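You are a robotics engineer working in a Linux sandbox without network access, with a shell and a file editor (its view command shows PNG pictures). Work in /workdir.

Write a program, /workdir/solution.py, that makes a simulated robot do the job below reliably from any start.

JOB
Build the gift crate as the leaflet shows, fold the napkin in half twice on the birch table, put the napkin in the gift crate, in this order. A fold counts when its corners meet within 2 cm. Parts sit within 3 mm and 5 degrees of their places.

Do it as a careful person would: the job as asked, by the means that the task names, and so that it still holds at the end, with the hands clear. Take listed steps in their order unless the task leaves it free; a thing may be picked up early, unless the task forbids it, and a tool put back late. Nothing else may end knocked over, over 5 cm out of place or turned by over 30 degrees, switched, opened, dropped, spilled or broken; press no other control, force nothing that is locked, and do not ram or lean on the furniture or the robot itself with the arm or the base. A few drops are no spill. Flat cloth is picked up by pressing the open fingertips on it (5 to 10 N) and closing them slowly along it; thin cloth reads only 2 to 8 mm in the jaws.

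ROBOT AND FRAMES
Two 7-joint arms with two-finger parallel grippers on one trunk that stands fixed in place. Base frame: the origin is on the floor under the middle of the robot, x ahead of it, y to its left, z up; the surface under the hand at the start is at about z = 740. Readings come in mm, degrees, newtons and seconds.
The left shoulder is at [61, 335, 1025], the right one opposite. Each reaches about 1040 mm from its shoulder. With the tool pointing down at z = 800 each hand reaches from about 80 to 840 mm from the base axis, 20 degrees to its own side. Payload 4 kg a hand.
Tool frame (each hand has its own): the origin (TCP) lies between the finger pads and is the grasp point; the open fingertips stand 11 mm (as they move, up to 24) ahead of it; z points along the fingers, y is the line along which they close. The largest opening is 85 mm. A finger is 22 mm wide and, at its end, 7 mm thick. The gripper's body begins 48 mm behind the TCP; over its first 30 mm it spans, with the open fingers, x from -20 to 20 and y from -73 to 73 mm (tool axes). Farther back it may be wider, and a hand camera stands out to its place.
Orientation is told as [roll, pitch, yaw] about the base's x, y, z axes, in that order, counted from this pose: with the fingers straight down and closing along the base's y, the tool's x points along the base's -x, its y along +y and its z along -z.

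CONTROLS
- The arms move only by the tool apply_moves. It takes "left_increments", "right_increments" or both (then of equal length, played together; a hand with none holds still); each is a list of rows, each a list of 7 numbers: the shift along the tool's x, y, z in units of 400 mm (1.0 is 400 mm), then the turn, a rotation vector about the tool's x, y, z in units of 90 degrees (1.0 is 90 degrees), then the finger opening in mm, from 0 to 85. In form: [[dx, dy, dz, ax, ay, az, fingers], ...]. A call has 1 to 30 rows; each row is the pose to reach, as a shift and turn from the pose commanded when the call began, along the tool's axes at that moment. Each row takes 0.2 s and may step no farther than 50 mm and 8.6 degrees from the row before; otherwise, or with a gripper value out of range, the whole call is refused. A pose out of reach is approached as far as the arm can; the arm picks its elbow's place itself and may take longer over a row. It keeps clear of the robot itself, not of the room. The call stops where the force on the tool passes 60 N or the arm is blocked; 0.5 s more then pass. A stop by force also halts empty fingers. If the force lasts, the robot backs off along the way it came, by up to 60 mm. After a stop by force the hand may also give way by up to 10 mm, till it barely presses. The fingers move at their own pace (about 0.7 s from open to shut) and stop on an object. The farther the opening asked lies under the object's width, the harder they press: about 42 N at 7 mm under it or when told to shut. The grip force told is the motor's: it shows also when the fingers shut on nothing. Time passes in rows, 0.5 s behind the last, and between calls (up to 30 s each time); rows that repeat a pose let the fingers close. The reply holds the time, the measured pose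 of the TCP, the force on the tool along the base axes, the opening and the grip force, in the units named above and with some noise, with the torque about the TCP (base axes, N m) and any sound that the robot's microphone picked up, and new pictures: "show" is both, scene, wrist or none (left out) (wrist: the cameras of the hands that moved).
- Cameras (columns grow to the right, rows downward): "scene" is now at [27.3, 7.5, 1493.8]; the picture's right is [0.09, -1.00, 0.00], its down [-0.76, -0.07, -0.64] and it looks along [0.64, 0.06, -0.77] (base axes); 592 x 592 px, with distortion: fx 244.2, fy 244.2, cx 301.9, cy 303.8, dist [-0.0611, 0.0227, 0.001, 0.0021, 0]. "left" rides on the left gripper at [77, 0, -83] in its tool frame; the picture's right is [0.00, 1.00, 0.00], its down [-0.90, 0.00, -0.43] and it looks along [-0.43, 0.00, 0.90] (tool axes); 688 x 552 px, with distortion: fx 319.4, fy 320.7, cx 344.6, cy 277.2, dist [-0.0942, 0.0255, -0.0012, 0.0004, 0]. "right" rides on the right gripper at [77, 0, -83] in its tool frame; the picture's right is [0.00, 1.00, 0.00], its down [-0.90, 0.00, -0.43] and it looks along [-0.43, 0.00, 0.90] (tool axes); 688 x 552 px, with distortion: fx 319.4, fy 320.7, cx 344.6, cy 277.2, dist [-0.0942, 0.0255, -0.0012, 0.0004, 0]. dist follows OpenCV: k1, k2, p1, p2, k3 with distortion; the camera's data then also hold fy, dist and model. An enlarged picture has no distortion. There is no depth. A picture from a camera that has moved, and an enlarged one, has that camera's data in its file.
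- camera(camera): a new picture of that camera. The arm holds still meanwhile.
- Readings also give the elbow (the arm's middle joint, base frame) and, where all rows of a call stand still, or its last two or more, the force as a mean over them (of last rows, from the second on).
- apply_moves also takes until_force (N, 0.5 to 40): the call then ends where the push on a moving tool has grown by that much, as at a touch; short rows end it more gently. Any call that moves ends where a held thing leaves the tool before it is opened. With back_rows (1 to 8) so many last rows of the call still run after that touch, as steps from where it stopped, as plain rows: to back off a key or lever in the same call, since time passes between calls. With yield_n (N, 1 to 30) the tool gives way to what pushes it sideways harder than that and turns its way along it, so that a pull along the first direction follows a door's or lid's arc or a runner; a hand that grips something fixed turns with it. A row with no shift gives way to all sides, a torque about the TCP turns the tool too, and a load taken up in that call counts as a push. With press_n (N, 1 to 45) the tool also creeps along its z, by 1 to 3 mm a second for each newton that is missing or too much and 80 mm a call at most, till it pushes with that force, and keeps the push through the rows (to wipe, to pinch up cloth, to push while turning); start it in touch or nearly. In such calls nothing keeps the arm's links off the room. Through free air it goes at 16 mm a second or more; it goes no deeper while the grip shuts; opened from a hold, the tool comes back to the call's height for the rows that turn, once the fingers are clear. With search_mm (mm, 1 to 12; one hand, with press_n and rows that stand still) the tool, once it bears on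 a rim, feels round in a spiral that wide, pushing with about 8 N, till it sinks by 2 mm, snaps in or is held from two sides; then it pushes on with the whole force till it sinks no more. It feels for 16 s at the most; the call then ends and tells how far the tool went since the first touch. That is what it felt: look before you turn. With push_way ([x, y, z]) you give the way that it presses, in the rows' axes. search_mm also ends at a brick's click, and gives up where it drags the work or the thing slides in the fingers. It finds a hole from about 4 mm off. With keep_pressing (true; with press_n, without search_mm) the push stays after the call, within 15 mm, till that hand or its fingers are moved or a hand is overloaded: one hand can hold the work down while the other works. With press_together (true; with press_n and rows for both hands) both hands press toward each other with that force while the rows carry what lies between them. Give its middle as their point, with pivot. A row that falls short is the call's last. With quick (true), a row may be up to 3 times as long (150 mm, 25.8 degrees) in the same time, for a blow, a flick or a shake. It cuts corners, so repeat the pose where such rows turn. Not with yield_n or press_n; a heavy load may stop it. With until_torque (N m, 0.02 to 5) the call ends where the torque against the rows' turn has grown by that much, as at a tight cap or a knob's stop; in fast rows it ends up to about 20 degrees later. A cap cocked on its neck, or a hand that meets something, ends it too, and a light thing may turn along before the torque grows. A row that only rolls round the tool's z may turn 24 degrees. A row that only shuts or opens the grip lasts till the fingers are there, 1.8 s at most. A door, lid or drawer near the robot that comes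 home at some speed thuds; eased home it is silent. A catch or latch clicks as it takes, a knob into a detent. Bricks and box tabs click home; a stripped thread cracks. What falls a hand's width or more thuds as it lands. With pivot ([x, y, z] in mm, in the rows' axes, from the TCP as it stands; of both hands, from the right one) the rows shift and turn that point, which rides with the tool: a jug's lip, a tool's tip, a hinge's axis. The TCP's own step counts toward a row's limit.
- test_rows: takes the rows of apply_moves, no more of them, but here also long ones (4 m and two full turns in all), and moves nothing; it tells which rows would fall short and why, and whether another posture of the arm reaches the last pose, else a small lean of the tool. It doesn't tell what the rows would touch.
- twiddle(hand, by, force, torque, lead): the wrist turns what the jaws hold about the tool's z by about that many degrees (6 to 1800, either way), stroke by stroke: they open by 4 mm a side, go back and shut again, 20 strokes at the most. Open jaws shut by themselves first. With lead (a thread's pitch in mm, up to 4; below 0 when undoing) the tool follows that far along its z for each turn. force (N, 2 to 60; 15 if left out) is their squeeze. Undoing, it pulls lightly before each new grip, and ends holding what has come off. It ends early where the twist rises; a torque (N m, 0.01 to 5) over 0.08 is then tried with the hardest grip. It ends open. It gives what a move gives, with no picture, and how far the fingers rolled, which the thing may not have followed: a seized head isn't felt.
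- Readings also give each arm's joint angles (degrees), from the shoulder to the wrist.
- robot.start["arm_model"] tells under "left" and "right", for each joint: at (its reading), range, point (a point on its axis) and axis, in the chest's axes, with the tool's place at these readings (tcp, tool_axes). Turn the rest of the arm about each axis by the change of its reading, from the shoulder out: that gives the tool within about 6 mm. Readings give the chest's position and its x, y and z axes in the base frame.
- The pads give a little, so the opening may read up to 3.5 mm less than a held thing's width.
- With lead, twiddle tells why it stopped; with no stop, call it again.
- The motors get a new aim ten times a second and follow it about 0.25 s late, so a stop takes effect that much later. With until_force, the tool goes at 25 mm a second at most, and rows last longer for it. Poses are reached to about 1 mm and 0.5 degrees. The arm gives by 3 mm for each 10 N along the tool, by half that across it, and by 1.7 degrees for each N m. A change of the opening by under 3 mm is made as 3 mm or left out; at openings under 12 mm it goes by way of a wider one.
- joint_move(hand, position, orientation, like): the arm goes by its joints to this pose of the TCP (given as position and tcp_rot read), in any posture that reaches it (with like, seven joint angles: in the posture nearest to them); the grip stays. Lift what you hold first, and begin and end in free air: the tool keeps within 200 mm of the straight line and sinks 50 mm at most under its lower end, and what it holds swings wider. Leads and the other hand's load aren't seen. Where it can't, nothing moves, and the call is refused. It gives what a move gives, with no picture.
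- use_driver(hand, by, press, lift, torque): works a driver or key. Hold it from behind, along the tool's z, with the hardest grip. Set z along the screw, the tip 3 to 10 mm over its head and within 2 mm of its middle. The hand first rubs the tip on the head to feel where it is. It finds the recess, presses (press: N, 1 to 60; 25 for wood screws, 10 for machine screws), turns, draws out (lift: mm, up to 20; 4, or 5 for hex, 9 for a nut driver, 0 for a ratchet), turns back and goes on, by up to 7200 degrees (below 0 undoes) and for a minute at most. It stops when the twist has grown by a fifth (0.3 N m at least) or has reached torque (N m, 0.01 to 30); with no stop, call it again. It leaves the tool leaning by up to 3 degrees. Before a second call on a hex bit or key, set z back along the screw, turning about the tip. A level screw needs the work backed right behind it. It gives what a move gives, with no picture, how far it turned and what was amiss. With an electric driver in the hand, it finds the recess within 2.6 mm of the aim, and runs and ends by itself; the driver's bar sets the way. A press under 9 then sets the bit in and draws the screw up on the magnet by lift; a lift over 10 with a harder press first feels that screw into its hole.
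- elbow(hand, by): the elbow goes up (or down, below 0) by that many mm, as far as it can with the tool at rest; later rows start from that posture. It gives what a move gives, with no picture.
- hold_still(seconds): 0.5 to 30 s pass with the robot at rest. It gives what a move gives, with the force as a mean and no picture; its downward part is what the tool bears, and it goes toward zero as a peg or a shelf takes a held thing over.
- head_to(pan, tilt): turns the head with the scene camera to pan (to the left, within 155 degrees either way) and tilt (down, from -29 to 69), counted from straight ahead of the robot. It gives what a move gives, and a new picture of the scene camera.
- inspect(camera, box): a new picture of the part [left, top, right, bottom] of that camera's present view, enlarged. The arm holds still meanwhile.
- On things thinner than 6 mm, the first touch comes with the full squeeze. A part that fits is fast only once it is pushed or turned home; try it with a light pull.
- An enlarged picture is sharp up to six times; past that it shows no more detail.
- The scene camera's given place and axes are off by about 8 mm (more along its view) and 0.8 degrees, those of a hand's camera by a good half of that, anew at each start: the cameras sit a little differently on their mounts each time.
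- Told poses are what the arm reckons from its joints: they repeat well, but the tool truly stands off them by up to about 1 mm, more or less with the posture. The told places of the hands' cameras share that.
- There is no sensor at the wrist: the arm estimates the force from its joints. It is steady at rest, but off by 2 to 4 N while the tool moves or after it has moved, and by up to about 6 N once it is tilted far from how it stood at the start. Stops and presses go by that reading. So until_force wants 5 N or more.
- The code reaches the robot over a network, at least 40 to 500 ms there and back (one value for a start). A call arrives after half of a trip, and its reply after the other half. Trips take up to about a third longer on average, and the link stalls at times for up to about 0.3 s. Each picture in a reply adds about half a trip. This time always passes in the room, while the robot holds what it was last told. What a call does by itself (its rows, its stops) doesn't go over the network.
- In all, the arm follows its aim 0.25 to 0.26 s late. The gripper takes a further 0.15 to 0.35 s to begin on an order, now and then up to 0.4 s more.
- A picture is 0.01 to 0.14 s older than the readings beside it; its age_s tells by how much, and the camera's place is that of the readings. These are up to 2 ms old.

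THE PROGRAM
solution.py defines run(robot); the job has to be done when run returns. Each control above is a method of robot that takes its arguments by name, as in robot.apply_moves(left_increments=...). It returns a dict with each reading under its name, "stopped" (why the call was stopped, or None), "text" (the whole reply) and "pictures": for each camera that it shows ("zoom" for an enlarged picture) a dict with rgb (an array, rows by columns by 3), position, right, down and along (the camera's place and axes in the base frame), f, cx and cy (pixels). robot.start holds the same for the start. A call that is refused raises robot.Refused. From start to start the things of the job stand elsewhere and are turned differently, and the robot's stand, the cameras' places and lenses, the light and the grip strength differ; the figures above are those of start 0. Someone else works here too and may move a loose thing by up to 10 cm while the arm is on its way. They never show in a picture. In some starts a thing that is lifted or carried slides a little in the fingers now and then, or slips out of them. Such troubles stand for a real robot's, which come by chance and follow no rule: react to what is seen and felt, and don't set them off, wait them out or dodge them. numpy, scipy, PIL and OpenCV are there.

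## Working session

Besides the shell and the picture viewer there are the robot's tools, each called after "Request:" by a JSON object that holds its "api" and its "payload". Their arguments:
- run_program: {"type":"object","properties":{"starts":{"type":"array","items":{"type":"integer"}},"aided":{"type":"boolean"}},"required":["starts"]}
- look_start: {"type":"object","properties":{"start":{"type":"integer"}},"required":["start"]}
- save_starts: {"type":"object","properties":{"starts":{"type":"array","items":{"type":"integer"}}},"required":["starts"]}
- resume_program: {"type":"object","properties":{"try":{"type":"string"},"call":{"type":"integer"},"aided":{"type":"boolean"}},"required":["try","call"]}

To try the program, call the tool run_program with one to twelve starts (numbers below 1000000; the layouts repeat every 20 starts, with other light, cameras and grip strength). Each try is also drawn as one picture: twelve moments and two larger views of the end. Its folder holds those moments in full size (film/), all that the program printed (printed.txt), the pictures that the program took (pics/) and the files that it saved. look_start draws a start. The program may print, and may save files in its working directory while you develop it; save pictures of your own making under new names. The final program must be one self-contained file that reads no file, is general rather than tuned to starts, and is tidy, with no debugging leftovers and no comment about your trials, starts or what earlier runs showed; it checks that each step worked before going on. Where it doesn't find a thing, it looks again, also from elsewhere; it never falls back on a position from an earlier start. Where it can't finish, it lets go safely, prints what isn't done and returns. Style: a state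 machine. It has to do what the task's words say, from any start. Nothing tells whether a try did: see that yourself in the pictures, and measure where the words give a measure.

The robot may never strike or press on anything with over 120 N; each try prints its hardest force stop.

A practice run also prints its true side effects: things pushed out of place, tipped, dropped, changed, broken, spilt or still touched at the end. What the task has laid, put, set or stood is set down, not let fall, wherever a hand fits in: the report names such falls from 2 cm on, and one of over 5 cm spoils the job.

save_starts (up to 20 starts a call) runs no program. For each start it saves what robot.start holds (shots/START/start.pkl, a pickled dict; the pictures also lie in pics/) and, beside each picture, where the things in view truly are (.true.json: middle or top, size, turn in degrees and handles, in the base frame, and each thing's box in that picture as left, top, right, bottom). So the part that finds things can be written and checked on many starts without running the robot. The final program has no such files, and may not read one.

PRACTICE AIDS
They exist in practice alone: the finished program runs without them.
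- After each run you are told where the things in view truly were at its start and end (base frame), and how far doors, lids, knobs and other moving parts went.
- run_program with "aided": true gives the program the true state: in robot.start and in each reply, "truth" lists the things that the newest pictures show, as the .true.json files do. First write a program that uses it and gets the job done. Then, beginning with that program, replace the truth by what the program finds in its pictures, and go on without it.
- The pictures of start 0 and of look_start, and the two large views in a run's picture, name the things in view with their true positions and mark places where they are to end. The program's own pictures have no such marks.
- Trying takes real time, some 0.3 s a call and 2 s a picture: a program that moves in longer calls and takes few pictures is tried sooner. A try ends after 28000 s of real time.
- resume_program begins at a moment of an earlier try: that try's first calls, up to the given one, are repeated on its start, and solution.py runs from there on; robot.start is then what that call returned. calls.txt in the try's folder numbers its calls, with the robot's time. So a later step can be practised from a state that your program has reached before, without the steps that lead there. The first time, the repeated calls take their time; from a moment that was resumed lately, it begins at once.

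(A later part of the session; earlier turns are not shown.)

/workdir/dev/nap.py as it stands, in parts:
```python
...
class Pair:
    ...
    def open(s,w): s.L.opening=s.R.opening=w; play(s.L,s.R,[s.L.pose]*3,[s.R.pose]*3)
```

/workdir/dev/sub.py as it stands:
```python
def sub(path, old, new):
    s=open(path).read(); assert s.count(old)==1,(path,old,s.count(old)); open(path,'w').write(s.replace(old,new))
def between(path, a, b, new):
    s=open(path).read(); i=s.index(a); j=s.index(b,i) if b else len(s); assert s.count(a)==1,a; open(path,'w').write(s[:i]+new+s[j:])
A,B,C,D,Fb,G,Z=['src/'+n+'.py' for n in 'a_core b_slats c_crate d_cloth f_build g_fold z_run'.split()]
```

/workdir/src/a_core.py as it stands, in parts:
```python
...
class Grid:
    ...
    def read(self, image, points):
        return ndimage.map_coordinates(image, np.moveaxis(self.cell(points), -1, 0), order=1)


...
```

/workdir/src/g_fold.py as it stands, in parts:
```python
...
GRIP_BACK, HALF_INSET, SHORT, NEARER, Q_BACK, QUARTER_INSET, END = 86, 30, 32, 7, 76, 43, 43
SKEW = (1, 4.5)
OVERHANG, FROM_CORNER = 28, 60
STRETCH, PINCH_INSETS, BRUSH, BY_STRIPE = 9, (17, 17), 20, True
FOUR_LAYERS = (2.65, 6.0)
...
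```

Request:
{"api": "run_program", "payload": {"starts": [304,305,306,307,308,309,310,311,312,313,314,315], "aided": true}}

```text
start 304: the program ran to its end; ended at 1006 s after 533 calls; force stops 0; side effects: none; picture: runs/137_start304/film.png
truly, at the start (base frame, mm): gift crate middle [381.0, -111.0, 770.0], turned -106.0 degrees; purple slat middle [248.0, -418.0, 752.0], turned -90.0 degrees; purple slat middle [284.0, -420.0, 752.0], turned -90.0 degrees; orange slat middle [461.0, -418.0, 752.0], turned -90.0 degrees; orange slat middle [497.0, -420.0, 752.0], turned -90.0 degrees; purple slat middle [319.0, -422.0, 752.0], turned -90.0 degrees; purple slat middle [355.0, -418.0, 752.0], turned -90.0 degrees; orange slat middle [532.0, -422.0, 752.0], turned -90.0 degrees; orange slat middle [673.0, -349.0, 749.0], turned -20.0 degrees; purple slat middle [390.0, -420.0, 752.0], turned -90.0 degrees; purple slat middle [426.0, -422.0, 752.0], turned -90.0 degrees; napkin middle [589.0, 286.0, 759.0], its own corners [[514.0, 380.0, 745.0], [508.0, 198.0, 756.0], [662.0, 189.0, 745.0], [674.0, 370.0, 745.0]], 30% lying open; birch table top [498.0, 0.0, 740.0], turned -90.0 degrees; gift crate top [381.0, -111.0, 751.0], turned -106.0 degrees; slat board middle [408.0, -420.0, 744.0], turned -90.0 degrees; crate leaflet middle [676.0, -49.0, 873.0], turned -89.0 degrees
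truly, at the end (base frame, mm): gift crate middle [381.0, -111.0, 770.0], turned -106.0 degrees; purple slat middle [248.0, -418.0, 752.0], turned -90.0 degrees; purple slat middle [284.0, -420.0, 752.0], turned -90.0 degrees; orange slat middle [461.0, -418.0, 752.0], turned -90.0 degrees; orange slat middle [497.0, -420.0, 752.0], turned -90.0 degrees; purple slat middle [319.0, -422.0, 752.0], turned -90.0 degrees; purple slat middle [355.0, -418.0, 752.0], turned -90.0 degrees; orange slat middle [532.0, -422.0, 752.0], turned -90.0 degrees; orange slat middle [673.0, -349.0, 749.0], turned -20.0 degrees; purple slat middle [390.0, -420.0, 752.0], turned -90.0 degrees; purple slat middle [426.0, -422.0, 752.0], turned -90.0 degrees; napkin middle [399.0, 327.0, 744.0], its own corners [[326.0, 407.0, 742.0], [322.0, 408.0, 743.0], [322.0, 397.0, 746.0], [326.0, 404.0, 741.0]], 26% lying open; birch table top [498.0, 0.0, 740.0], turned -90.0 degrees; gift crate top [381.0, -111.0, 751.0], turned -106.0 degrees; napkin tray middle [594.0, 284.0, 748.0], turned -92.0 degrees; slat board middle [408.0, -420.0, 744.0], turned -90.0 degrees

start 305: the program ran to its end; ended at 1071 s after 584 calls; force stops 0; side effects: none; picture: runs/137_start305/film.png
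truly, at the start (base frame, mm): gift crate middle [404.0, -109.0, 770.0], turned -85.0 degrees; purple slat middle [240.0, -425.0, 752.0], turned -89.0 degrees; purple slat middle [276.0, -426.0, 752.0], turned -89.0 degrees; orange slat middle [453.0, -420.0, 752.0], turned -89.0 degrees; orange slat middle [513.0, -470.0, 752.0], turned -94.0 degrees; purple slat middle [311.0, -427.0, 752.0], turned -89.0 degrees; purple slat middle [347.0, -422.0, 752.0], turned -89.0 degrees; orange slat middle [696.0, -446.0, 744.0], turned -106.0 degrees; orange slat middle [560.0, -417.0, 752.0], turned -89.0 degrees; purple slat middle [382.0, -423.0, 752.0], turned -89.0 degrees; purple slat middle [418.0, -425.0, 752.0], turned -89.0 degrees; napkin middle [629.0, 319.0, 759.0], its own corners [[518.0, 365.0, 745.0], [601.0, 203.0, 756.0], [740.0, 269.0, 745.0], [663.0, 433.0, 745.0]], 30% lying open; birch table top [498.0, 0.0, 740.0], turned -90.0 degrees; gift crate top [404.0, -109.0, 751.0], turned -85.0 degrees; slat board middle [400.0, -423.0, 744.0], turned -89.0 degrees; crate leaflet middle [654.0, -58.0, 873.0], turned -88.0 degrees
truly, at the end (base frame, mm): gift crate middle [404.0, -109.0, 770.0], turned -85.0 degrees; purple slat middle [240.0, -425.0, 752.0], turned -89.0 degrees; purple slat middle [276.0, -426.0, 752.0], turned -89.0 degrees; orange slat middle [453.0, -420.0, 752.0], turned -89.0 degrees; orange slat middle [513.0, -470.0, 752.0], turned -94.0 degrees; purple slat middle [311.0, -427.0, 752.0], turned -89.0 degrees; purple slat middle [347.0, -422.0, 752.0], turned -89.0 degrees; orange slat middle [696.0, -446.0, 744.0], turned -106.0 degrees; orange slat middle [560.0, -417.0, 752.0], turned -89.0 degrees; purple slat middle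 [382.0, -423.0, 752.0], turned -89.0 degrees; purple slat middle [418.0, -425.0, 752.0], turned -89.0 degrees; napkin middle [401.0, 317.0, 744.0], its own corners [[334.0, 401.0, 744.0], [340.0, 407.0, 745.0], [338.0, 393.0, 751.0], [333.0, 399.0, 742.0]], 26% lying open; birch table top [498.0, 0.0, 740.0], turned -90.0 degrees; gift crate top [404.0, -109.0, 751.0], turned -85.0 degrees; napkin tray middle [633.0, 318.0, 748.0], turned -63.0 degrees; slat board middle [400.0, -423.0, 744.0], turned -89.0 degrees

start 306: the program ran to its end; ended at 1083 s after 571 calls; force stops 0; side effects: none; picture: runs/137_start306/film.png
truly, at the start (base frame, mm): gift crate middle [388.0, -170.0, 770.0], turned -110.0 degrees; purple slat middle [224.0, -502.0, 744.0], turned 88.0 degrees; purple slat middle [284.0, -470.0, 752.0], turned -90.0 degrees; orange slat middle [461.0, -468.0, 752.0], turned -90.0 degrees; orange slat middle [497.0, -470.0, 752.0], turned -90.0 degrees; purple slat middle [319.0, -472.0, 752.0], turned -90.0 degrees; purple slat middle [355.0, -468.0, 752.0], turned -90.0 degrees; orange slat middle [532.0, -472.0, 752.0], turned -90.0 degrees; orange slat middle [700.0, -472.0, 744.0], turned 117.0 degrees; purple slat middle [390.0, -470.0, 752.0], turned -90.0 degrees; purple slat middle [426.0, -472.0, 752.0], turned -90.0 degrees; napkin middle [656.0, 244.0, 759.0], its own corners [[577.0, 334.0, 745.0], [578.0, 152.0, 756.0], [732.0, 149.0, 745.0], [737.0, 330.0, 745.0]], 30% lying open; birch table top [498.0, -50.0, 740.0], turned -90.0 degrees; gift crate top [388.0, -170.0, 751.0], turned -110.0 degrees; crate leaflet middle [677.0, -93.0, 873.0], turned -89.0 degrees; slat board middle [408.0, -470.0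, 744.0], turned -90.0 degrees
truly, at the end (base frame, mm): gift crate middle [388.0, -170.0, 770.0], turned -110.0 degrees; purple slat middle [224.0, -502.0, 744.0], turned 88.0 degrees; purple slat middle [284.0, -470.0, 752.0], turned -90.0 degrees; orange slat middle [461.0, -468.0, 752.0], turned -90.0 degrees; orange slat middle [497.0, -470.0, 752.0], turned -90.0 degrees; purple slat middle [319.0, -472.0, 752.0], turned -90.0 degrees; purple slat middle [355.0, -468.0, 752.0], turned -90.0 degrees; orange slat middle [532.0, -472.0, 752.0], turned -90.0 degrees; orange slat middle [700.0, -472.0, 744.0], turned 117.0 degrees; purple slat middle [390.0, -470.0, 752.0], turned -90.0 degrees; purple slat middle [426.0, -472.0, 752.0], turned -90.0 degrees; napkin middle [401.0, 309.0, 743.0], its own corners [[325.0, 390.0, 742.0], [325.0, 390.0, 743.0], [327.0, 377.0, 746.0], [327.0, 389.0, 741.0]], 26% lying open; birch table top [498.0, -50.0, 740.0], turned -90.0 degrees; gift crate top [388.0, -170.0, 751.0], turned -110.0 degrees; slat board middle [408.0, -470.0, 744.0], turned -90.0 degrees; napkin tray middle [657.0, 242.0, 748.0], turned -89.0 degrees

start 307: the program ran to its end; ended at 1046 s after 525 calls; force stops 0; side effects: none; picture: runs/137_start307/film.png
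truly, at the start (base frame, mm): gift crate middle [413.0, -169.0, 770.0], turned -100.0 degrees; purple slat middle [248.0, -468.0, 752.0], turned -90.0 degrees; purple slat middle [284.0, -470.0, 752.0], turned -90.0 degrees; orange slat middle [461.0, -468.0, 752.0], turned -90.0 degrees; orange slat middle [497.0, -470.0, 752.0], turned -90.0 degrees; purple slat middle [324.0, -441.0, 752.0], turned 91.0 degrees; purple slat middle [355.0, -468.0, 752.0], turned -90.0 degrees; orange slat middle [698.0, -494.0, 744.0], turned 104.0 degrees; orange slat middle [541.0, -529.0, 752.0], turned 93.0 degrees; purple slat middle [390.0, -470.0, 752.0], turned -90.0 degrees; purple slat middle [426.0, -472.0, 752.0], turned -90.0 degrees; napkin middle [675.0, 279.0, 759.0], its own corners [[599.0, 372.0, 745.0], [594.0, 191.0, 756.0], [748.0, 182.0, 745.0], [759.0, 363.0, 745.0]], 30% lying open; birch table top [498.0, -50.0, 740.0], turned -90.0 degrees; gift crate top [413.0, -169.0, 751.0], turned -100.0 degrees; slat board middle [408.0, -470.0, 744.0], turned -90.0 degrees; crate leaflet middle [667.0, -96.0, 873.0], turned -91.0 degrees
truly, at the end (base frame, mm): gift crate middle [413.0, -169.0, 770.0], turned -100.0 degrees; purple slat middle [248.0, -468.0, 752.0], turned -90.0 degrees; purple slat middle [284.0, -470.0, 752.0], turned -90.0 degrees; orange slat middle [461.0, -468.0, 752.0], turned -90.0 degrees; orange slat middle [497.0, -470.0, 752.0], turned -90.0 degrees; purple slat middle [324.0, -441.0, 752.0], turned 91.0 degrees; purple slat middle [355.0, -468.0, 752.0], turned -90.0 degrees; orange slat middle [698.0, -494.0, 744.0], turned 104.0 degrees; orange slat middle [541.0, -529.0, 752.0], turned 93.0 degrees; purple slat middle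 [390.0, -470.0, 752.0], turned -90.0 degrees; purple slat middle [426.0, -472.0, 752.0], turned -90.0 degrees; napkin middle [398.0, 313.0, 744.0], its own corners [[329.0, 396.0, 741.0], [332.0, 399.0, 743.0], [330.0, 388.0, 746.0], [330.0, 393.0, 741.0]], 26% lying open; birch table top [498.0, -50.0, 740.0], turned -90.0 degrees; gift crate top [413.0, -169.0, 751.0], turned -100.0 degrees; slat board middle [408.0, -470.0, 744.0], turned -90.0 degrees; napkin tray middle [676.0, 278.0, 748.0], turned -91.0 degrees

start 308: the program ran to its end; ended at 1148 s after 559 calls; force stops 0; side effects: none; picture: runs/137_start308/film.png
truly, at the start (base frame, mm): gift crate middle [404.0, -46.0, 770.0], turned -92.0 degrees; purple slat middle [237.0, -272.0, 752.0], turned 94.0 degrees; purple slat middle [284.0, -320.0, 752.0], turned -90.0 degrees; orange slat middle [461.0, -318.0, 752.0], turned -90.0 degrees; orange slat middle [497.0, -320.0, 752.0], turned -90.0 degrees; purple slat middle [319.0, -322.0, 752.0], turned -90.0 degrees; purple slat middle [355.0, -318.0, 752.0], turned -90.0 degrees; orange slat middle [532.0, -322.0, 752.0], turned -90.0 degrees; orange slat middle [707.0, -320.0, 744.0], turned -62.0 degrees; purple slat middle [390.0, -320.0, 752.0], turned -90.0 degrees; purple slat middle [426.0, -322.0, 752.0], turned -90.0 degrees; napkin middle [657.0, 411.0, 759.0], its own corners [[565.0, 490.0, 745.0], [593.0, 310.0, 756.0], [746.0, 329.0, 745.0], [724.0, 509.0, 745.0]], 30% lying open; birch table top [498.0, 100.0, 740.0], turned -90.0 degrees; gift crate top [404.0, -46.0, 751.0], turned -92.0 degrees; slat board middle [408.0, -320.0, 744.0], turned -90.0 degrees; crate leaflet middle [666.0, 60.0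, 873.0], turned -91.0 degrees
truly, at the end (base frame, mm): gift crate middle [404.0, -46.0, 770.0], turned -92.0 degrees; purple slat middle [237.0, -272.0, 752.0], turned 94.0 degrees; purple slat middle [284.0, -320.0, 752.0], turned -90.0 degrees; orange slat middle [461.0, -318.0, 752.0], turned -90.0 degrees; orange slat middle [497.0, -320.0, 752.0], turned -90.0 degrees; purple slat middle [319.0, -322.0, 752.0], turned -90.0 degrees; purple slat middle [355.0, -318.0, 752.0], turned -90.0 degrees; orange slat middle [532.0, -322.0, 752.0], turned -90.0 degrees; orange slat middle [707.0, -320.0, 744.0], turned -62.0 degrees; purple slat middle [390.0, -320.0, 752.0], turned -90.0 degrees; purple slat middle [426.0, -322.0, 752.0], turned -90.0 degrees; napkin middle [391.0, 369.0, 745.0], its own corners [[320.0, 449.0, 742.0], [321.0, 456.0, 743.0], [320.0, 450.0, 744.0], [320.0, 440.0, 741.0]], 26% lying open; birch table top [498.0, 100.0, 740.0], turned -90.0 degrees; gift crate top [404.0, -46.0, 751.0], turned -92.0 degrees; slat board middle [408.0, -320.0, 744.0], turned -90.0 degrees; napkin tray middle [658.0, 410.0, 748.0], turned -81.0 degrees

start 309: the program ran to its end; ended at 1079 s after 562 calls; force stops 0; side effects: none; picture: runs/137_start309/film.png
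truly, at the start (base frame, mm): gift crate middle [464.0, -179.0, 770.0], turned -96.0 degrees; purple slat middle [292.0, -474.0, 752.0], turned -88.0 degrees; purple slat middle [327.0, -475.0, 752.0], turned -88.0 degrees; orange slat middle [504.0, -467.0, 752.0], turned -88.0 degrees; orange slat middle [540.0, -468.0, 752.0], turned -88.0 degrees; purple slat middle [363.0, -476.0, 752.0], turned -88.0 degrees; purple slat middle [398.0, -471.0, 752.0], turned -88.0 degrees; orange slat middle [576.0, -469.0, 752.0], turned -88.0 degrees; orange slat middle [742.0, -466.0, 744.0], turned -65.0 degrees; purple slat middle [434.0, -471.0, 752.0], turned -88.0 degrees; purple slat middle [469.0, -472.0, 752.0], turned -88.0 degrees; napkin middle [674.0, 353.0, 759.0], its own corners [[627.0, 463.0, 745.0], [572.0, 290.0, 756.0], [718.0, 239.0, 745.0], [778.0, 410.0, 745.0]], 30% lying open; birch table top [548.0, -50.0, 740.0], turned -90.0 degrees; gift crate top [464.0, -179.0, 751.0], turned -96.0 degrees; slat board middle [451.0, -471.0, 744.0], turned -88.0 degrees; crate leaflet middle [718.0, -94.0, 873.0], turned -90.0 degrees
truly, at the end (base frame, mm): gift crate middle [464.0, -179.0, 770.0], turned -96.0 degrees; purple slat middle [292.0, -474.0, 752.0], turned -88.0 degrees; purple slat middle [327.0, -475.0, 752.0], turned -88.0 degrees; orange slat middle [504.0, -467.0, 752.0], turned -88.0 degrees; orange slat middle [540.0, -468.0, 752.0], turned -88.0 degrees; purple slat middle [363.0, -476.0, 752.0], turned -88.0 degrees; purple slat middle [398.0, -471.0, 752.0], turned -88.0 degrees; orange slat middle [576.0, -469.0, 752.0], turned -88.0 degrees; orange slat middle [742.0, -466.0, 744.0], turned -65.0 degrees; purple slat middle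 [434.0, -471.0, 752.0], turned -88.0 degrees; purple slat middle [469.0, -472.0, 752.0], turned -88.0 degrees; napkin middle [451.0, 315.0, 744.0], its own corners [[373.0, 392.0, 742.0], [377.0, 401.0, 743.0], [380.0, 388.0, 746.0], [375.0, 389.0, 741.0]], 27% lying open; birch table top [548.0, -50.0, 740.0], turned -90.0 degrees; gift crate top [464.0, -179.0, 751.0], turned -96.0 degrees; napkin tray middle [675.0, 351.0, 748.0], turned -107.0 degrees; slat board middle [451.0, -471.0, 744.0], turned -88.0 degrees

start 310: the program ran to its end; ended at 1100 s after 524 calls; force stops 0; side effects: none; picture: runs/137_start310/film.png
truly, at the start (base frame, mm): gift crate middle [420.0, -177.0, 770.0], turned -98.0 degrees; purple slat middle [248.0, -468.0, 752.0], turned -90.0 degrees; purple slat middle [284.0, -470.0, 752.0], turned -90.0 degrees; orange slat middle [461.0, -468.0, 752.0], turned -90.0 degrees; orange slat middle [497.0, -470.0, 752.0], turned -90.0 degrees; purple slat middle [319.0, -472.0, 752.0], turned -90.0 degrees; purple slat middle [355.0, -468.0, 752.0], turned -90.0 degrees; orange slat middle [532.0, -472.0, 752.0], turned -90.0 degrees; orange slat middle [664.0, -395.0, 749.0], turned -158.0 degrees; purple slat middle [390.0, -470.0, 752.0], turned -90.0 degrees; purple slat middle [426.0, -472.0, 752.0], turned -90.0 degrees; napkin middle [659.0, 278.0, 759.0], its own corners [[610.0, 387.0, 745.0], [558.0, 213.0, 756.0], [705.0, 165.0, 745.0], [762.0, 337.0, 745.0]], 30% lying open; birch table top [498.0, -50.0, 740.0], turned -90.0 degrees; gift crate top [420.0, -177.0, 751.0], turned -98.0 degrees; slat board middle [408.0, -470.0, 744.0], turned -90.0 degrees; crate leaflet middle [675.0, -98.0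, 873.0], turned -89.0 degrees
truly, at the end (base frame, mm): gift crate middle [420.0, -177.0, 770.0], turned -98.0 degrees; purple slat middle [248.0, -468.0, 752.0], turned -90.0 degrees; purple slat middle [284.0, -470.0, 752.0], turned -90.0 degrees; orange slat middle [461.0, -468.0, 752.0], turned -90.0 degrees; orange slat middle [497.0, -470.0, 752.0], turned -90.0 degrees; purple slat middle [319.0, -472.0, 752.0], turned -90.0 degrees; purple slat middle [355.0, -468.0, 752.0], turned -90.0 degrees; orange slat middle [532.0, -472.0, 752.0], turned -90.0 degrees; orange slat middle [664.0, -395.0, 749.0], turned -158.0 degrees; purple slat middle [390.0, -470.0, 752.0], turned -90.0 degrees; purple slat middle [426.0, -472.0, 752.0], turned -90.0 degrees; napkin middle [398.0, 313.0, 744.0], its own corners [[322.0, 393.0, 742.0], [322.0, 397.0, 743.0], [323.0, 389.0, 746.0], [325.0, 387.0, 741.0]], 26% lying open; birch table top [498.0, -50.0, 740.0], turned -90.0 degrees; gift crate top [420.0, -177.0, 751.0], turned -98.0 degrees; slat board middle [408.0, -470.0, 744.0], turned -90.0 degrees; napkin tray middle [660.0, 276.0, 748.0], turned -106.0 degrees

start 311: the program ran to its end; ended at 903 s after 482 calls; force stops 0; side effects: none; picture: runs/137_start311/film.png
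truly, at the start (base frame, mm): gift crate middle [453.0, -188.0, 770.0], turned -94.0 degrees; purple slat middle [292.0, -409.0, 752.0], turned -93.0 degrees; purple slat middle [334.0, -470.0, 752.0], turned -90.0 degrees; orange slat middle [511.0, -468.0, 752.0], turned -90.0 degrees; orange slat middle [547.0, -470.0, 752.0], turned -90.0 degrees; purple slat middle [365.0, -517.0, 752.0], turned 89.0 degrees; purple slat middle [405.0, -468.0, 752.0], turned -90.0 degrees; orange slat middle [582.0, -472.0, 752.0], turned -90.0 degrees; orange slat middle [708.0, -471.0, 744.0], turned 117.0 degrees; purple slat middle [440.0, -470.0, 752.0], turned -90.0 degrees; purple slat middle [476.0, -472.0, 752.0], turned -90.0 degrees; napkin middle [658.0, 317.0, 759.0], its own corners [[584.0, 412.0, 745.0], [576.0, 230.0, 756.0], [730.0, 219.0, 745.0], [743.0, 400.0, 745.0]], 30% lying open; birch table top [548.0, -50.0, 740.0], turned -90.0 degrees; gift crate top [453.0, -188.0, 751.0], turned -94.0 degrees; slat board middle [458.0, -470.0, 744.0], turned -90.0 degrees; crate leaflet middle [698.0, -108.0, 873.0], turned -89.0 degrees
truly, at the end (base frame, mm): gift crate middle [453.0, -188.0, 770.0], turned -94.0 degrees; purple slat middle [292.0, -409.0, 752.0], turned -93.0 degrees; purple slat middle [334.0, -470.0, 752.0], turned -90.0 degrees; orange slat middle [511.0, -468.0, 752.0], turned -90.0 degrees; orange slat middle [547.0, -470.0, 752.0], turned -90.0 degrees; purple slat middle [365.0, -517.0, 752.0], turned 89.0 degrees; purple slat middle [405.0, -468.0, 752.0], turned -90.0 degrees; orange slat middle [582.0, -472.0, 752.0], turned -90.0 degrees; orange slat middle [708.0, -471.0, 744.0], turned 117.0 degrees; purple slat middle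 [440.0, -470.0, 752.0], turned -90.0 degrees; purple slat middle [476.0, -472.0, 752.0], turned -90.0 degrees; napkin middle [449.0, 312.0, 744.0], its own corners [[376.0, 394.0, 741.0], [379.0, 399.0, 743.0], [385.0, 387.0, 746.0], [375.0, 390.0, 741.0]], 26% lying open; birch table top [548.0, -50.0, 740.0], turned -90.0 degrees; gift crate top [453.0, -188.0, 751.0], turned -94.0 degrees; napkin tray middle [659.0, 316.0, 748.0], turned -92.0 degrees; slat board middle [458.0, -470.0, 744.0], turned -90.0 degrees

start 312: the program ran to its end; ended at 1333 s after 597 calls; force stops 0; side effects: none; picture: runs/137_start312/film.png
truly, at the start (base frame, mm): gift crate middle [473.0, -202.0, 770.0], turned -87.0 degrees; purple slat middle [287.0, -407.0, 752.0], turned -96.0 degrees; purple slat middle [334.0, -470.0, 752.0], turned -90.0 degrees; orange slat middle [762.0, -470.0, 744.0], turned 105.0 degrees; orange slat middle [547.0, -470.0, 752.0], turned -90.0 degrees; purple slat middle [369.0, -472.0, 752.0], turned -90.0 degrees; purple slat middle [405.0, -468.0, 752.0], turned -90.0 degrees; orange slat middle [582.0, -472.0, 752.0], turned -90.0 degrees; orange slat middle [618.0, -468.0, 752.0], turned -90.0 degrees; purple slat middle [440.0, -470.0, 752.0], turned -90.0 degrees; purple slat middle [476.0, -472.0, 752.0], turned -90.0 degrees; napkin middle [662.0, 291.0, 759.0], its own corners [[573.0, 372.0, 745.0], [594.0, 192.0, 756.0], [748.0, 205.0, 745.0], [733.0, 386.0, 745.0]], 30% lying open; birch table top [548.0, -50.0, 740.0], turned -90.0 degrees; gift crate top [473.0, -202.0, 751.0], turned -87.0 degrees; slat board middle [458.0, -470.0, 744.0], turned -90.0 degrees; crate leaflet middle [723.0, -96.0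, 873.0], turned -92.0 degrees
truly, at the end (base frame, mm): gift crate middle [473.0, -202.0, 770.0], turned -87.0 degrees; purple slat middle [287.0, -407.0, 752.0], turned -96.0 degrees; purple slat middle [334.0, -470.0, 752.0], turned -90.0 degrees; orange slat middle [762.0, -470.0, 744.0], turned 105.0 degrees; orange slat middle [547.0, -470.0, 752.0], turned -90.0 degrees; purple slat middle [369.0, -472.0, 752.0], turned -90.0 degrees; purple slat middle [405.0, -468.0, 752.0], turned -90.0 degrees; orange slat middle [582.0, -472.0, 752.0], turned -90.0 degrees; orange slat middle [618.0, -468.0, 752.0], turned -90.0 degrees; purple slat middle [440.0, -470.0, 752.0], turned -90.0 degrees; purple slat middle [476.0, -472.0, 752.0], turned -90.0 degrees; napkin middle [445.0, 311.0, 744.0], its own corners [[370.0, 386.0, 742.0], [369.0, 395.0, 743.0], [367.0, 386.0, 744.0], [373.0, 384.0, 741.0]], 26% lying open; birch table top [548.0, -50.0, 740.0], turned -90.0 degrees; gift crate top [473.0, -202.0, 751.0], turned -87.0 degrees; napkin tray middle [663.0, 290.0, 748.0], turned -83.0 degrees; slat board middle [458.0, -470.0, 744.0], turned -90.0 degrees

start 313: the program ran to its end; ended at 1169 s after 571 calls; force stops 0; side effects: none; picture: runs/137_start313/film.png
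truly, at the start (base frame, mm): gift crate middle [437.0, -53.0, 770.0], turned -92.0 degrees; purple slat middle [298.0, -445.0, 752.0], turned -91.0 degrees; purple slat middle [334.0, -370.0, 752.0], turned -90.0 degrees; orange slat middle [511.0, -368.0, 752.0], turned -90.0 degrees; orange slat middle [547.0, -370.0, 752.0], turned -90.0 degrees; purple slat middle [369.0, -372.0, 752.0], turned -90.0 degrees; purple slat middle [405.0, -368.0, 752.0], turned -90.0 degrees; orange slat middle [582.0, -372.0, 752.0], turned -90.0 degrees; orange slat middle [626.0, -350.0, 752.0], turned 93.0 degrees; purple slat middle [440.0, -370.0, 752.0], turned -90.0 degrees; purple slat middle [476.0, -372.0, 752.0], turned -90.0 degrees; napkin middle [700.0, 406.0, 759.0], its own corners [[664.0, 521.0, 745.0], [593.0, 354.0, 756.0], [733.0, 289.0, 745.0], [809.0, 453.0, 745.0]], 30% lying open; birch table top [548.0, 50.0, 740.0], turned -90.0 degrees; gift crate top [437.0, -53.0, 751.0], turned -92.0 degrees; crate leaflet middle [714.0, 4.0, 873.0], turned -93.0 degrees; slat board middle [458.0, -370.0, 744.0], turned -90.0 degrees
truly, at the end (base frame, mm): gift crate middle [437.0, -53.0, 770.0], turned -92.0 degrees; purple slat middle [298.0, -445.0, 752.0], turned -91.0 degrees; purple slat middle [334.0, -370.0, 752.0], turned -90.0 degrees; orange slat middle [511.0, -368.0, 752.0], turned -90.0 degrees; orange slat middle [547.0, -370.0, 752.0], turned -90.0 degrees; purple slat middle [369.0, -372.0, 752.0], turned -90.0 degrees; purple slat middle [405.0, -368.0, 752.0], turned -90.0 degrees; orange slat middle [582.0, -372.0, 752.0], turned -90.0 degrees; orange slat middle [626.0, -350.0, 752.0], turned 93.0 degrees; purple slat middle [440.0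, -370.0, 752.0], turned -90.0 degrees; purple slat middle [476.0, -372.0, 752.0], turned -90.0 degrees; napkin middle [449.0, 359.0, 744.0], its own corners [[374.0, 442.0, 743.0], [379.0, 444.0, 743.0], [383.0, 431.0, 751.0], [375.0, 436.0, 741.0]], 26% lying open; birch table top [548.0, 50.0, 740.0], turned -90.0 degrees; gift crate top [437.0, -53.0, 751.0], turned -92.0 degrees; slat board middle [458.0, -370.0, 744.0], turned -90.0 degrees; napkin tray middle [701.0, 405.0, 748.0], turned -112.0 degrees

start 314: the program ran to its end; ended at 1192 s after 607 calls; force stops 0; side effects: none; picture: runs/137_start314/film.png
truly, at the start (base frame, mm): gift crate middle [502.0, -185.0, 770.0], turned -80.0 degrees; purple slat middle [348.0, -468.0, 752.0], turned -90.0 degrees; purple slat middle [384.0, -470.0, 752.0], turned -90.0 degrees; orange slat middle [561.0, -468.0, 752.0], turned -90.0 degrees; orange slat middle [597.0, -470.0, 752.0], turned -90.0 degrees; purple slat middle [419.0, -472.0, 752.0], turned -90.0 degrees; purple slat middle [455.0, -468.0, 752.0], turned -90.0 degrees; orange slat middle [733.0, -479.0, 744.0], turned -98.0 degrees; orange slat middle [668.0, -468.0, 752.0], turned -90.0 degrees; purple slat middle [490.0, -470.0, 752.0], turned -90.0 degrees; purple slat middle [526.0, -472.0, 752.0], turned -90.0 degrees; napkin middle [757.0, 267.0, 759.0], its own corners [[659.0, 336.0, 745.0], [704.0, 160.0, 756.0], [855.0, 194.0, 745.0], [815.0, 371.0, 745.0]], 30% lying open; birch table top [598.0, -50.0, 740.0], turned -90.0 degrees; gift crate top [502.0, -185.0, 751.0], turned -80.0 degrees; slat board middle [508.0, -470.0, 744.0], turned -90.0 degrees; crate leaflet middle [766.0, -105.0, 873.0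], turned -91.0 degrees
truly, at the end (base frame, mm): gift crate middle [502.0, -185.0, 770.0], turned -80.0 degrees; purple slat middle [348.0, -468.0, 752.0], turned -90.0 degrees; purple slat middle [384.0, -470.0, 752.0], turned -90.0 degrees; orange slat middle [561.0, -468.0, 752.0], turned -90.0 degrees; orange slat middle [597.0, -470.0, 752.0], turned -90.0 degrees; purple slat middle [419.0, -472.0, 752.0], turned -90.0 degrees; purple slat middle [455.0, -468.0, 752.0], turned -90.0 degrees; orange slat middle [733.0, -479.0, 744.0], turned -98.0 degrees; orange slat middle [668.0, -468.0, 752.0], turned -90.0 degrees; purple slat middle [490.0, -470.0, 752.0], turned -90.0 degrees; purple slat middle [526.0, -472.0, 752.0], turned -90.0 degrees; napkin middle [497.0, 304.0, 744.0], its own corners [[421.0, 380.0, 741.0], [420.0, 390.0, 742.0], [421.0, 378.0, 744.0], [424.0, 375.0, 741.0]], 27% lying open; birch table top [598.0, -50.0, 740.0], turned -90.0 degrees; gift crate top [502.0, -185.0, 751.0], turned -80.0 degrees; napkin tray middle [759.0, 267.0, 748.0], turned -75.0 degrees; slat board middle [508.0, -470.0, 744.0], turned -90.0 degrees

start 315: the program ran to its end; ended at 1034 s after 571 calls; force stops 0; side effects: none; picture: runs/137_start315/film.png
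truly, at the start (base frame, mm): gift crate middle [433.0, -24.0, 770.0], turned -86.0 degrees; purple slat middle [302.0, -312.0, 752.0], turned -93.0 degrees; purple slat middle [337.0, -316.0, 752.0], turned -93.0 degrees; orange slat middle [515.0, -322.0, 752.0], turned -93.0 degrees; orange slat middle [550.0, -326.0, 752.0], turned -93.0 degrees; purple slat middle [373.0, -320.0, 752.0], turned -93.0 degrees; purple slat middle [408.0, -317.0, 752.0], turned -93.0 degrees; orange slat middle [585.0, -330.0, 752.0], turned -93.0 degrees; orange slat middle [655.0, -403.0, 749.0], turned -78.0 degrees; purple slat middle [444.0, -321.0, 752.0], turned -93.0 degrees; purple slat middle [479.0, -325.0, 752.0], turned -93.0 degrees; napkin middle [700.0, 444.0, 759.0], its own corners [[596.0, 504.0, 745.0], [657.0, 332.0, 756.0], [804.0, 380.0, 745.0], [748.0, 552.0, 745.0]], 30% lying open; birch table top [548.0, 100.0, 740.0], turned -90.0 degrees; gift crate top [433.0, -24.0, 751.0], turned -86.0 degrees; slat board middle [461.0, -322.0, 744.0], turned -93.0 degrees; crate leaflet middle [726.0, 45.0, 873.0], turned -90.0 degrees
truly, at the end (base frame, mm): gift crate middle [433.0, -24.0, 770.0], turned -86.0 degrees; purple slat middle [302.0, -312.0, 752.0], turned -93.0 degrees; purple slat middle [337.0, -316.0, 752.0], turned -93.0 degrees; orange slat middle [515.0, -322.0, 752.0], turned -93.0 degrees; orange slat middle [550.0, -326.0, 752.0], turned -93.0 degrees; purple slat middle [373.0, -320.0, 752.0], turned -93.0 degrees; purple slat middle [408.0, -317.0, 752.0], turned -93.0 degrees; orange slat middle [585.0, -330.0, 752.0], turned -93.0 degrees; orange slat middle [655.0, -403.0, 749.0], turned -78.0 degrees; purple slat middle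 [444.0, -321.0, 752.0], turned -93.0 degrees; purple slat middle [479.0, -325.0, 752.0], turned -93.0 degrees; napkin middle [447.0, 398.0, 744.0], its own corners [[372.0, 477.0, 742.0], [373.0, 482.0, 744.0], [376.0, 472.0, 749.0], [374.0, 475.0, 741.0]], 25% lying open; birch table top [548.0, 100.0, 740.0], turned -90.0 degrees; gift crate top [433.0, -24.0, 751.0], turned -86.0 degrees; slat board middle [461.0, -322.0, 744.0], turned -93.0 degrees; napkin tray middle [702.0, 443.0, 748.0], turned -70.0 degrees
```

```bash
cd /workdir; cat > dev/t25.py <<'F'
import glob,re,ast,sys,collections,numpy as np
R=collections.defaultdict(list)
for p in sorted(glob.glob(f'runs/{sys.argv[1]}_*/log.txt')):
    L=open(p).read().split('\n'); C=None; cond=None
    for i,l in enumerate(L):
        if l.startswith('COND'): cond=l[5:]
        if l.startswith('survey') and 'T[[' in l: C=np.array(ast.literal_eval(re.search(r'T(\[\[.*?\]\])',l).group(1)),float)
        if l.startswith('pinch at'): P=np.array(ast.literal_eval(l[9:]))
        if l.startswith('pinch [') and any(m.startswith('pinch at') for m in L[i-4:i]):
            seq=[re.search(r'\[(\d\.\d), (\d\.\d)\]',l).groups()]
            for m in L[i+1:i+4]:
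                g=re.search(r'\] \[(\d\.\d), (\d\.\d)\]',m)
                if m.startswith('carried') and g: seq.append(g.groups())
            a=(C[0]+C[3])[:2]/2; b=(C[1]+C[2])[:2]/2; u=(a-b)/np.linalg.norm(a-b); v=np.array([u[1],-u[0]])
            R[cond].append(f"{p[14:17]} in {(a-P[0])@u:.0f} {(P[1]-b)@u:.0f} ah {(P[1]-b)@v:.0f} "+' '.join('/'.join(s) for s in seq[:2]))
for c in R:
    print(c,len(R[c]))
    for k in range(0,len(R[c]),3): print('   ',' | '.join(f'{x:38s}' for x in R[c][k:k+3]))
F
python3 dev/t25.py 137; for p in runs/137_*; do echo $p $(grep COND $p/log.txt | tail -1) $(grep -c INTERR $p/log.txt) $(grep -c "^- spread_near" $p/log.txt) $(grep -A1 "^- pinch_half" $p/log.txt | head -0) $(grep "^survey" $p/log.txt | tail -3 | sed 's/.*d03/d03/'); done
```

```text
(17, 22) (1, 4.5) 18
    304 in 21 22 ah -5 2.0/2.0 2.0/2.0     | 306 in 27 22 ah -6 2.0/2.7 2.0/2.0     | 306 in 25 21 ah -5 2.0/3.1 2.0/2.0    
    306 in 25 20 ah -6 2.0/2.0 2.0/2.0     | 307 in 23 18 ah -7 1.9/2.6 1.9/1.9     | 307 in 24 20 ah -5 1.9/1.9 1.9/1.9    
    308 in 12 20 ah -3 2.4/1.9 2.4/1.9     | 308 in 19 20 ah -4 1.9/1.9 1.9/1.9     | 310 in 23 20 ah -6 2.0/2.0 2.0/2.0    
    311 in 26 16 ah -3 2.1/2.1 2.1/2.1     | 311 in 21 21 ah -6 2.1/1.8 2.1/1.0     | 312 in 14 17 ah -4 2.0/2.0 2.0/2.0    
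    312 in 20 22 ah -6 2.3/2.7 2.3/2.0     | 312 in 20 22 ah -6 2.0/3.5 2.0/2.0     | 312 in 19 21 ah -6 2.0/2.0 2.0/2.0    
    314 in 19 19 ah -5 2.0/2.4 2.0/2.0     | 314 in 24 19 ah -2 2.0/2.0 2.0/2.0     | 314 in 24 20 ah -3 2.0/1.5 2.0/1.5    
(17, 22) (1, 0) 17
    304 in 24 20 ah -3 2.4/2.4 2.4/2.4     | 306 in 24 18 ah -2 2.0/2.4 2.0/2.4     | 306 in 26 21 ah -1 2.4/2.4 2.4/2.0    
    306 in 26 22 ah -0 2.4/2.7 2.0/2.0     | 306 in 25 20 ah -1 2.0/2.0 2.0/2.0     | 307 in 25 19 ah 0 1.9/2.6 1.9/2.6     
    307 in 26 18 ah 0 2.6/2.6 2.6/2.6      | 308 in 18 21 ah 0 1.7/1.9 1.7/1.9      | 310 in 16 18 ah -1 2.4/2.0 2.0/2.0    
    310 in 24 23 ah -1 1.6/2.0 1.6/2.0     | 311 in 21 21 ah -1 1.8/1.8 1.8/1.8     | 312 in 21 21 ah -1 2.3/2.0 2.0/2.0    
    312 in 19 21 ah -2 2.3/2.0 2.3/2.0     | 312 in 19 20 ah -2 2.3/2.0 2.3/2.0     | 314 in 16 18 ah -0 2.0/2.0 2.0/2.0    
    314 in 24 19 ah 1 2.0/2.0 1.5/2.0      | 314 in 23 20 ah 1 1.5/2.0 1.5/2.0     
(17, 17) (1, 4.5) 24
    304 in 27 19 ah -45 2.0/3.2 2.0/2.0    | 304 in 25 16 ah -7 2.0/2.0 2.0/2.0     | 304 in 25 16 ah -7 2.0/2.0 2.0/2.0    
    305 in 24 16 ah -6 2.0/2.4 2.0/2.4     | 305 in 24 16 ah -5 2.4/2.4 2.0/2.0     | 305 in 24 20 ah -5 2.4/4.0 2.0/2.0    
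    307 in 23 12 ah -5 2.6/1.9 1.9/1.9     | 307 in 25 15 ah -4 2.6/2.6 2.6/2.6     | 308 in 20 15 ah -3 2.4/1.9 2.4/1.9    
    308 in 19 16 ah -2 2.4/2.4 2.4/2.4     | 309 in 23 16 ah -7 1.9/1.9 1.6/1.9     | 309 in 24 16 ah -6 1.9/1.6 1.6/1.6    
    309 in 23 15 ah -6 1.9/1.9 1.9/1.9     | 310 in 33 5 ah -4 2.8/1.6 2.4/1.6      | 310 in 23 17 ah -4 2.0/2.4 2.0/2.0    
    311 in 24 17 ah -5 1.8/2.4 1.8/1.8     | 311 in 22 16 ah -6 2.1/1.8 2.1/1.8     | 313 in 23 14 ah -5 2.1/2.1 2.1/2.1    
    313 in 24 16 ah -5 2.1/2.8 2.1/2.1     | 313 in 25 15 ah -5 2.3/2.3 1.6/2.1     | 315 in 23 16 ah -5 2.0/2.0 2.0/2.0    
    315 in 28 15 ah -4 2.0/2.0 2.0/2.0     | 315 in 28 15 ah -5 2.4/2.0 2.4/2.0     | 315 in 29 14 ah -4 2.0/2.0 2.0/2.0    
(17, 17) (1, 0) 25
    304 in 24 13 ah -3 2.4/2.4 2.4/2.4     | 304 in 25 14 ah -6 2.4/2.4 2.4/2.4     | 305 in 29 12 ah -2 2.0/2.4 2.0/2.4    
    305 in 23 15 ah -1 2.0/3.2 2.0/2.0     | 305 in 25 15 ah -1 3.6/2.4 2.0/2.4     | 305 in 22 17 ah -1 2.4/2.0 2.4/2.0    
    307 in 26 12 ah 1 1.9/1.9 1.9/1.9      | 308 in 20 13 ah -7 2.4/1.9 2.4/1.9     | 308 in 19 16 ah 2 1.9/2.4 1.9/1.9     
    309 in 24 17 ah -1 1.9/1.9 1.9/1.9     | 309 in 22 16 ah -2 1.9/1.9 1.9/1.9     | 309 in 22 16 ah -1 1.9/1.9 1.9/1.9    
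    309 in 23 16 ah -2 1.9/2.4 1.9/2.4     | 310 in 25 13 ah -1 1.6/2.4 1.6/2.4     | 310 in 24 16 ah -1 1.6/2.0 1.6/2.0    
    311 in 22 17 ah -2 2.4/2.1 2.1/2.1     | 311 in 25 11 ah -2 2.1/2.1 2.1/2.1     | 313 in 22 17 ah 0 2.1/2.3 2.1/2.3     
    313 in 24 15 ah -0 2.1/2.1 2.1/2.1     | 313 in 24 15 ah -0 2.3/2.1 2.1/2.1     | 313 in 26 14 ah 0 2.3/2.1 2.3/2.1     
    314 in 22 13 ah -1 2.0/2.0 2.0/2.0     | 315 in 26 15 ah -1 2.8/2.0 2.0/2.0     | 315 in 30 15 ah -1 2.4/2.0 2.4/2.0    
    315 in 28 15 ah 0 2.0/2.0 2.0/2.0     
runs/137_start304 COND (17, 17) (1, 4.5) 0 6 d03=2 d12=2 all=318 d03=3 d12=17 all=17 d03=3 d12=11 all=11
runs/137_start305 COND (17, 17) (1, 0) 0 7 d03=2 d12=5 all=318 d03=2 d12=16 all=16 d03=3 d12=15 all=15
runs/137_start306 COND (17, 22) (1, 0) 0 7 d03=3 d12=6 all=320 d03=2 d12=16 all=16 d03=2 d12=13 all=14
runs/137_start307 COND (17, 22) (1, 0) 0 6 d03=4 d12=3 all=321 d03=4 d12=12 all=15 d03=3 d12=12 all=12
runs/137_start308 COND (17, 17) (1, 4.5) 0 6 d03=6 d12=7 all=327 d03=9 d12=6 all=16 d03=9 d12=6 all=16
runs/137_start309 COND (17, 17) (1, 0) 0 7 d03=3 d12=6 all=319 d03=2 d12=18 all=18 d03=4 d12=14 all=14
runs/137_start310 COND (17, 17) (1, 0) 0 6 d03=6 d12=6 all=325 d03=6 d12=17 all=17 d03=7 d12=9 all=11
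runs/137_start311 COND (17, 17) (1, 0) 0 5 d03=5 d12=7 all=317 d03=4 d12=16 all=19 d03=4 d12=14 all=14
runs/137_start312 COND (17, 22) (1, 4.5) 0 7 d03=1 d12=2 all=321 d03=3 d12=15 all=15 d03=4 d12=9 all=12
runs/137_start313 COND (17, 17) (1, 0) 0 7 d03=6 d12=6 all=322 d03=5 d12=17 all=18 d03=6 d12=16 all=16
runs/137_start314 COND (17, 17) (1, 0) 0 6 d03=4 d12=5 all=322 d03=6 d12=16 all=16 d03=6 d12=12 all=16
runs/137_start315 COND (17, 17) (1, 4.5) 0 7 d03=3 d12=5 all=322 d03=2 d12=13 all=13 d03=3 d12=12 all=12
```

```bash
cd /workdir; python3 - <<'F'
exec(open('dev/sub.py').read())
sub(G,"SKEW = (1, 4.5)","SKEW = (1, 1)")
sub(G,"9, (17, 17), 20","9, (17, 20), 20")
F
cp -r src keep/src_138; bash dev/full "ORDER=list(range(20)); VARS=[dict()]"
```

```text
(no output)
```

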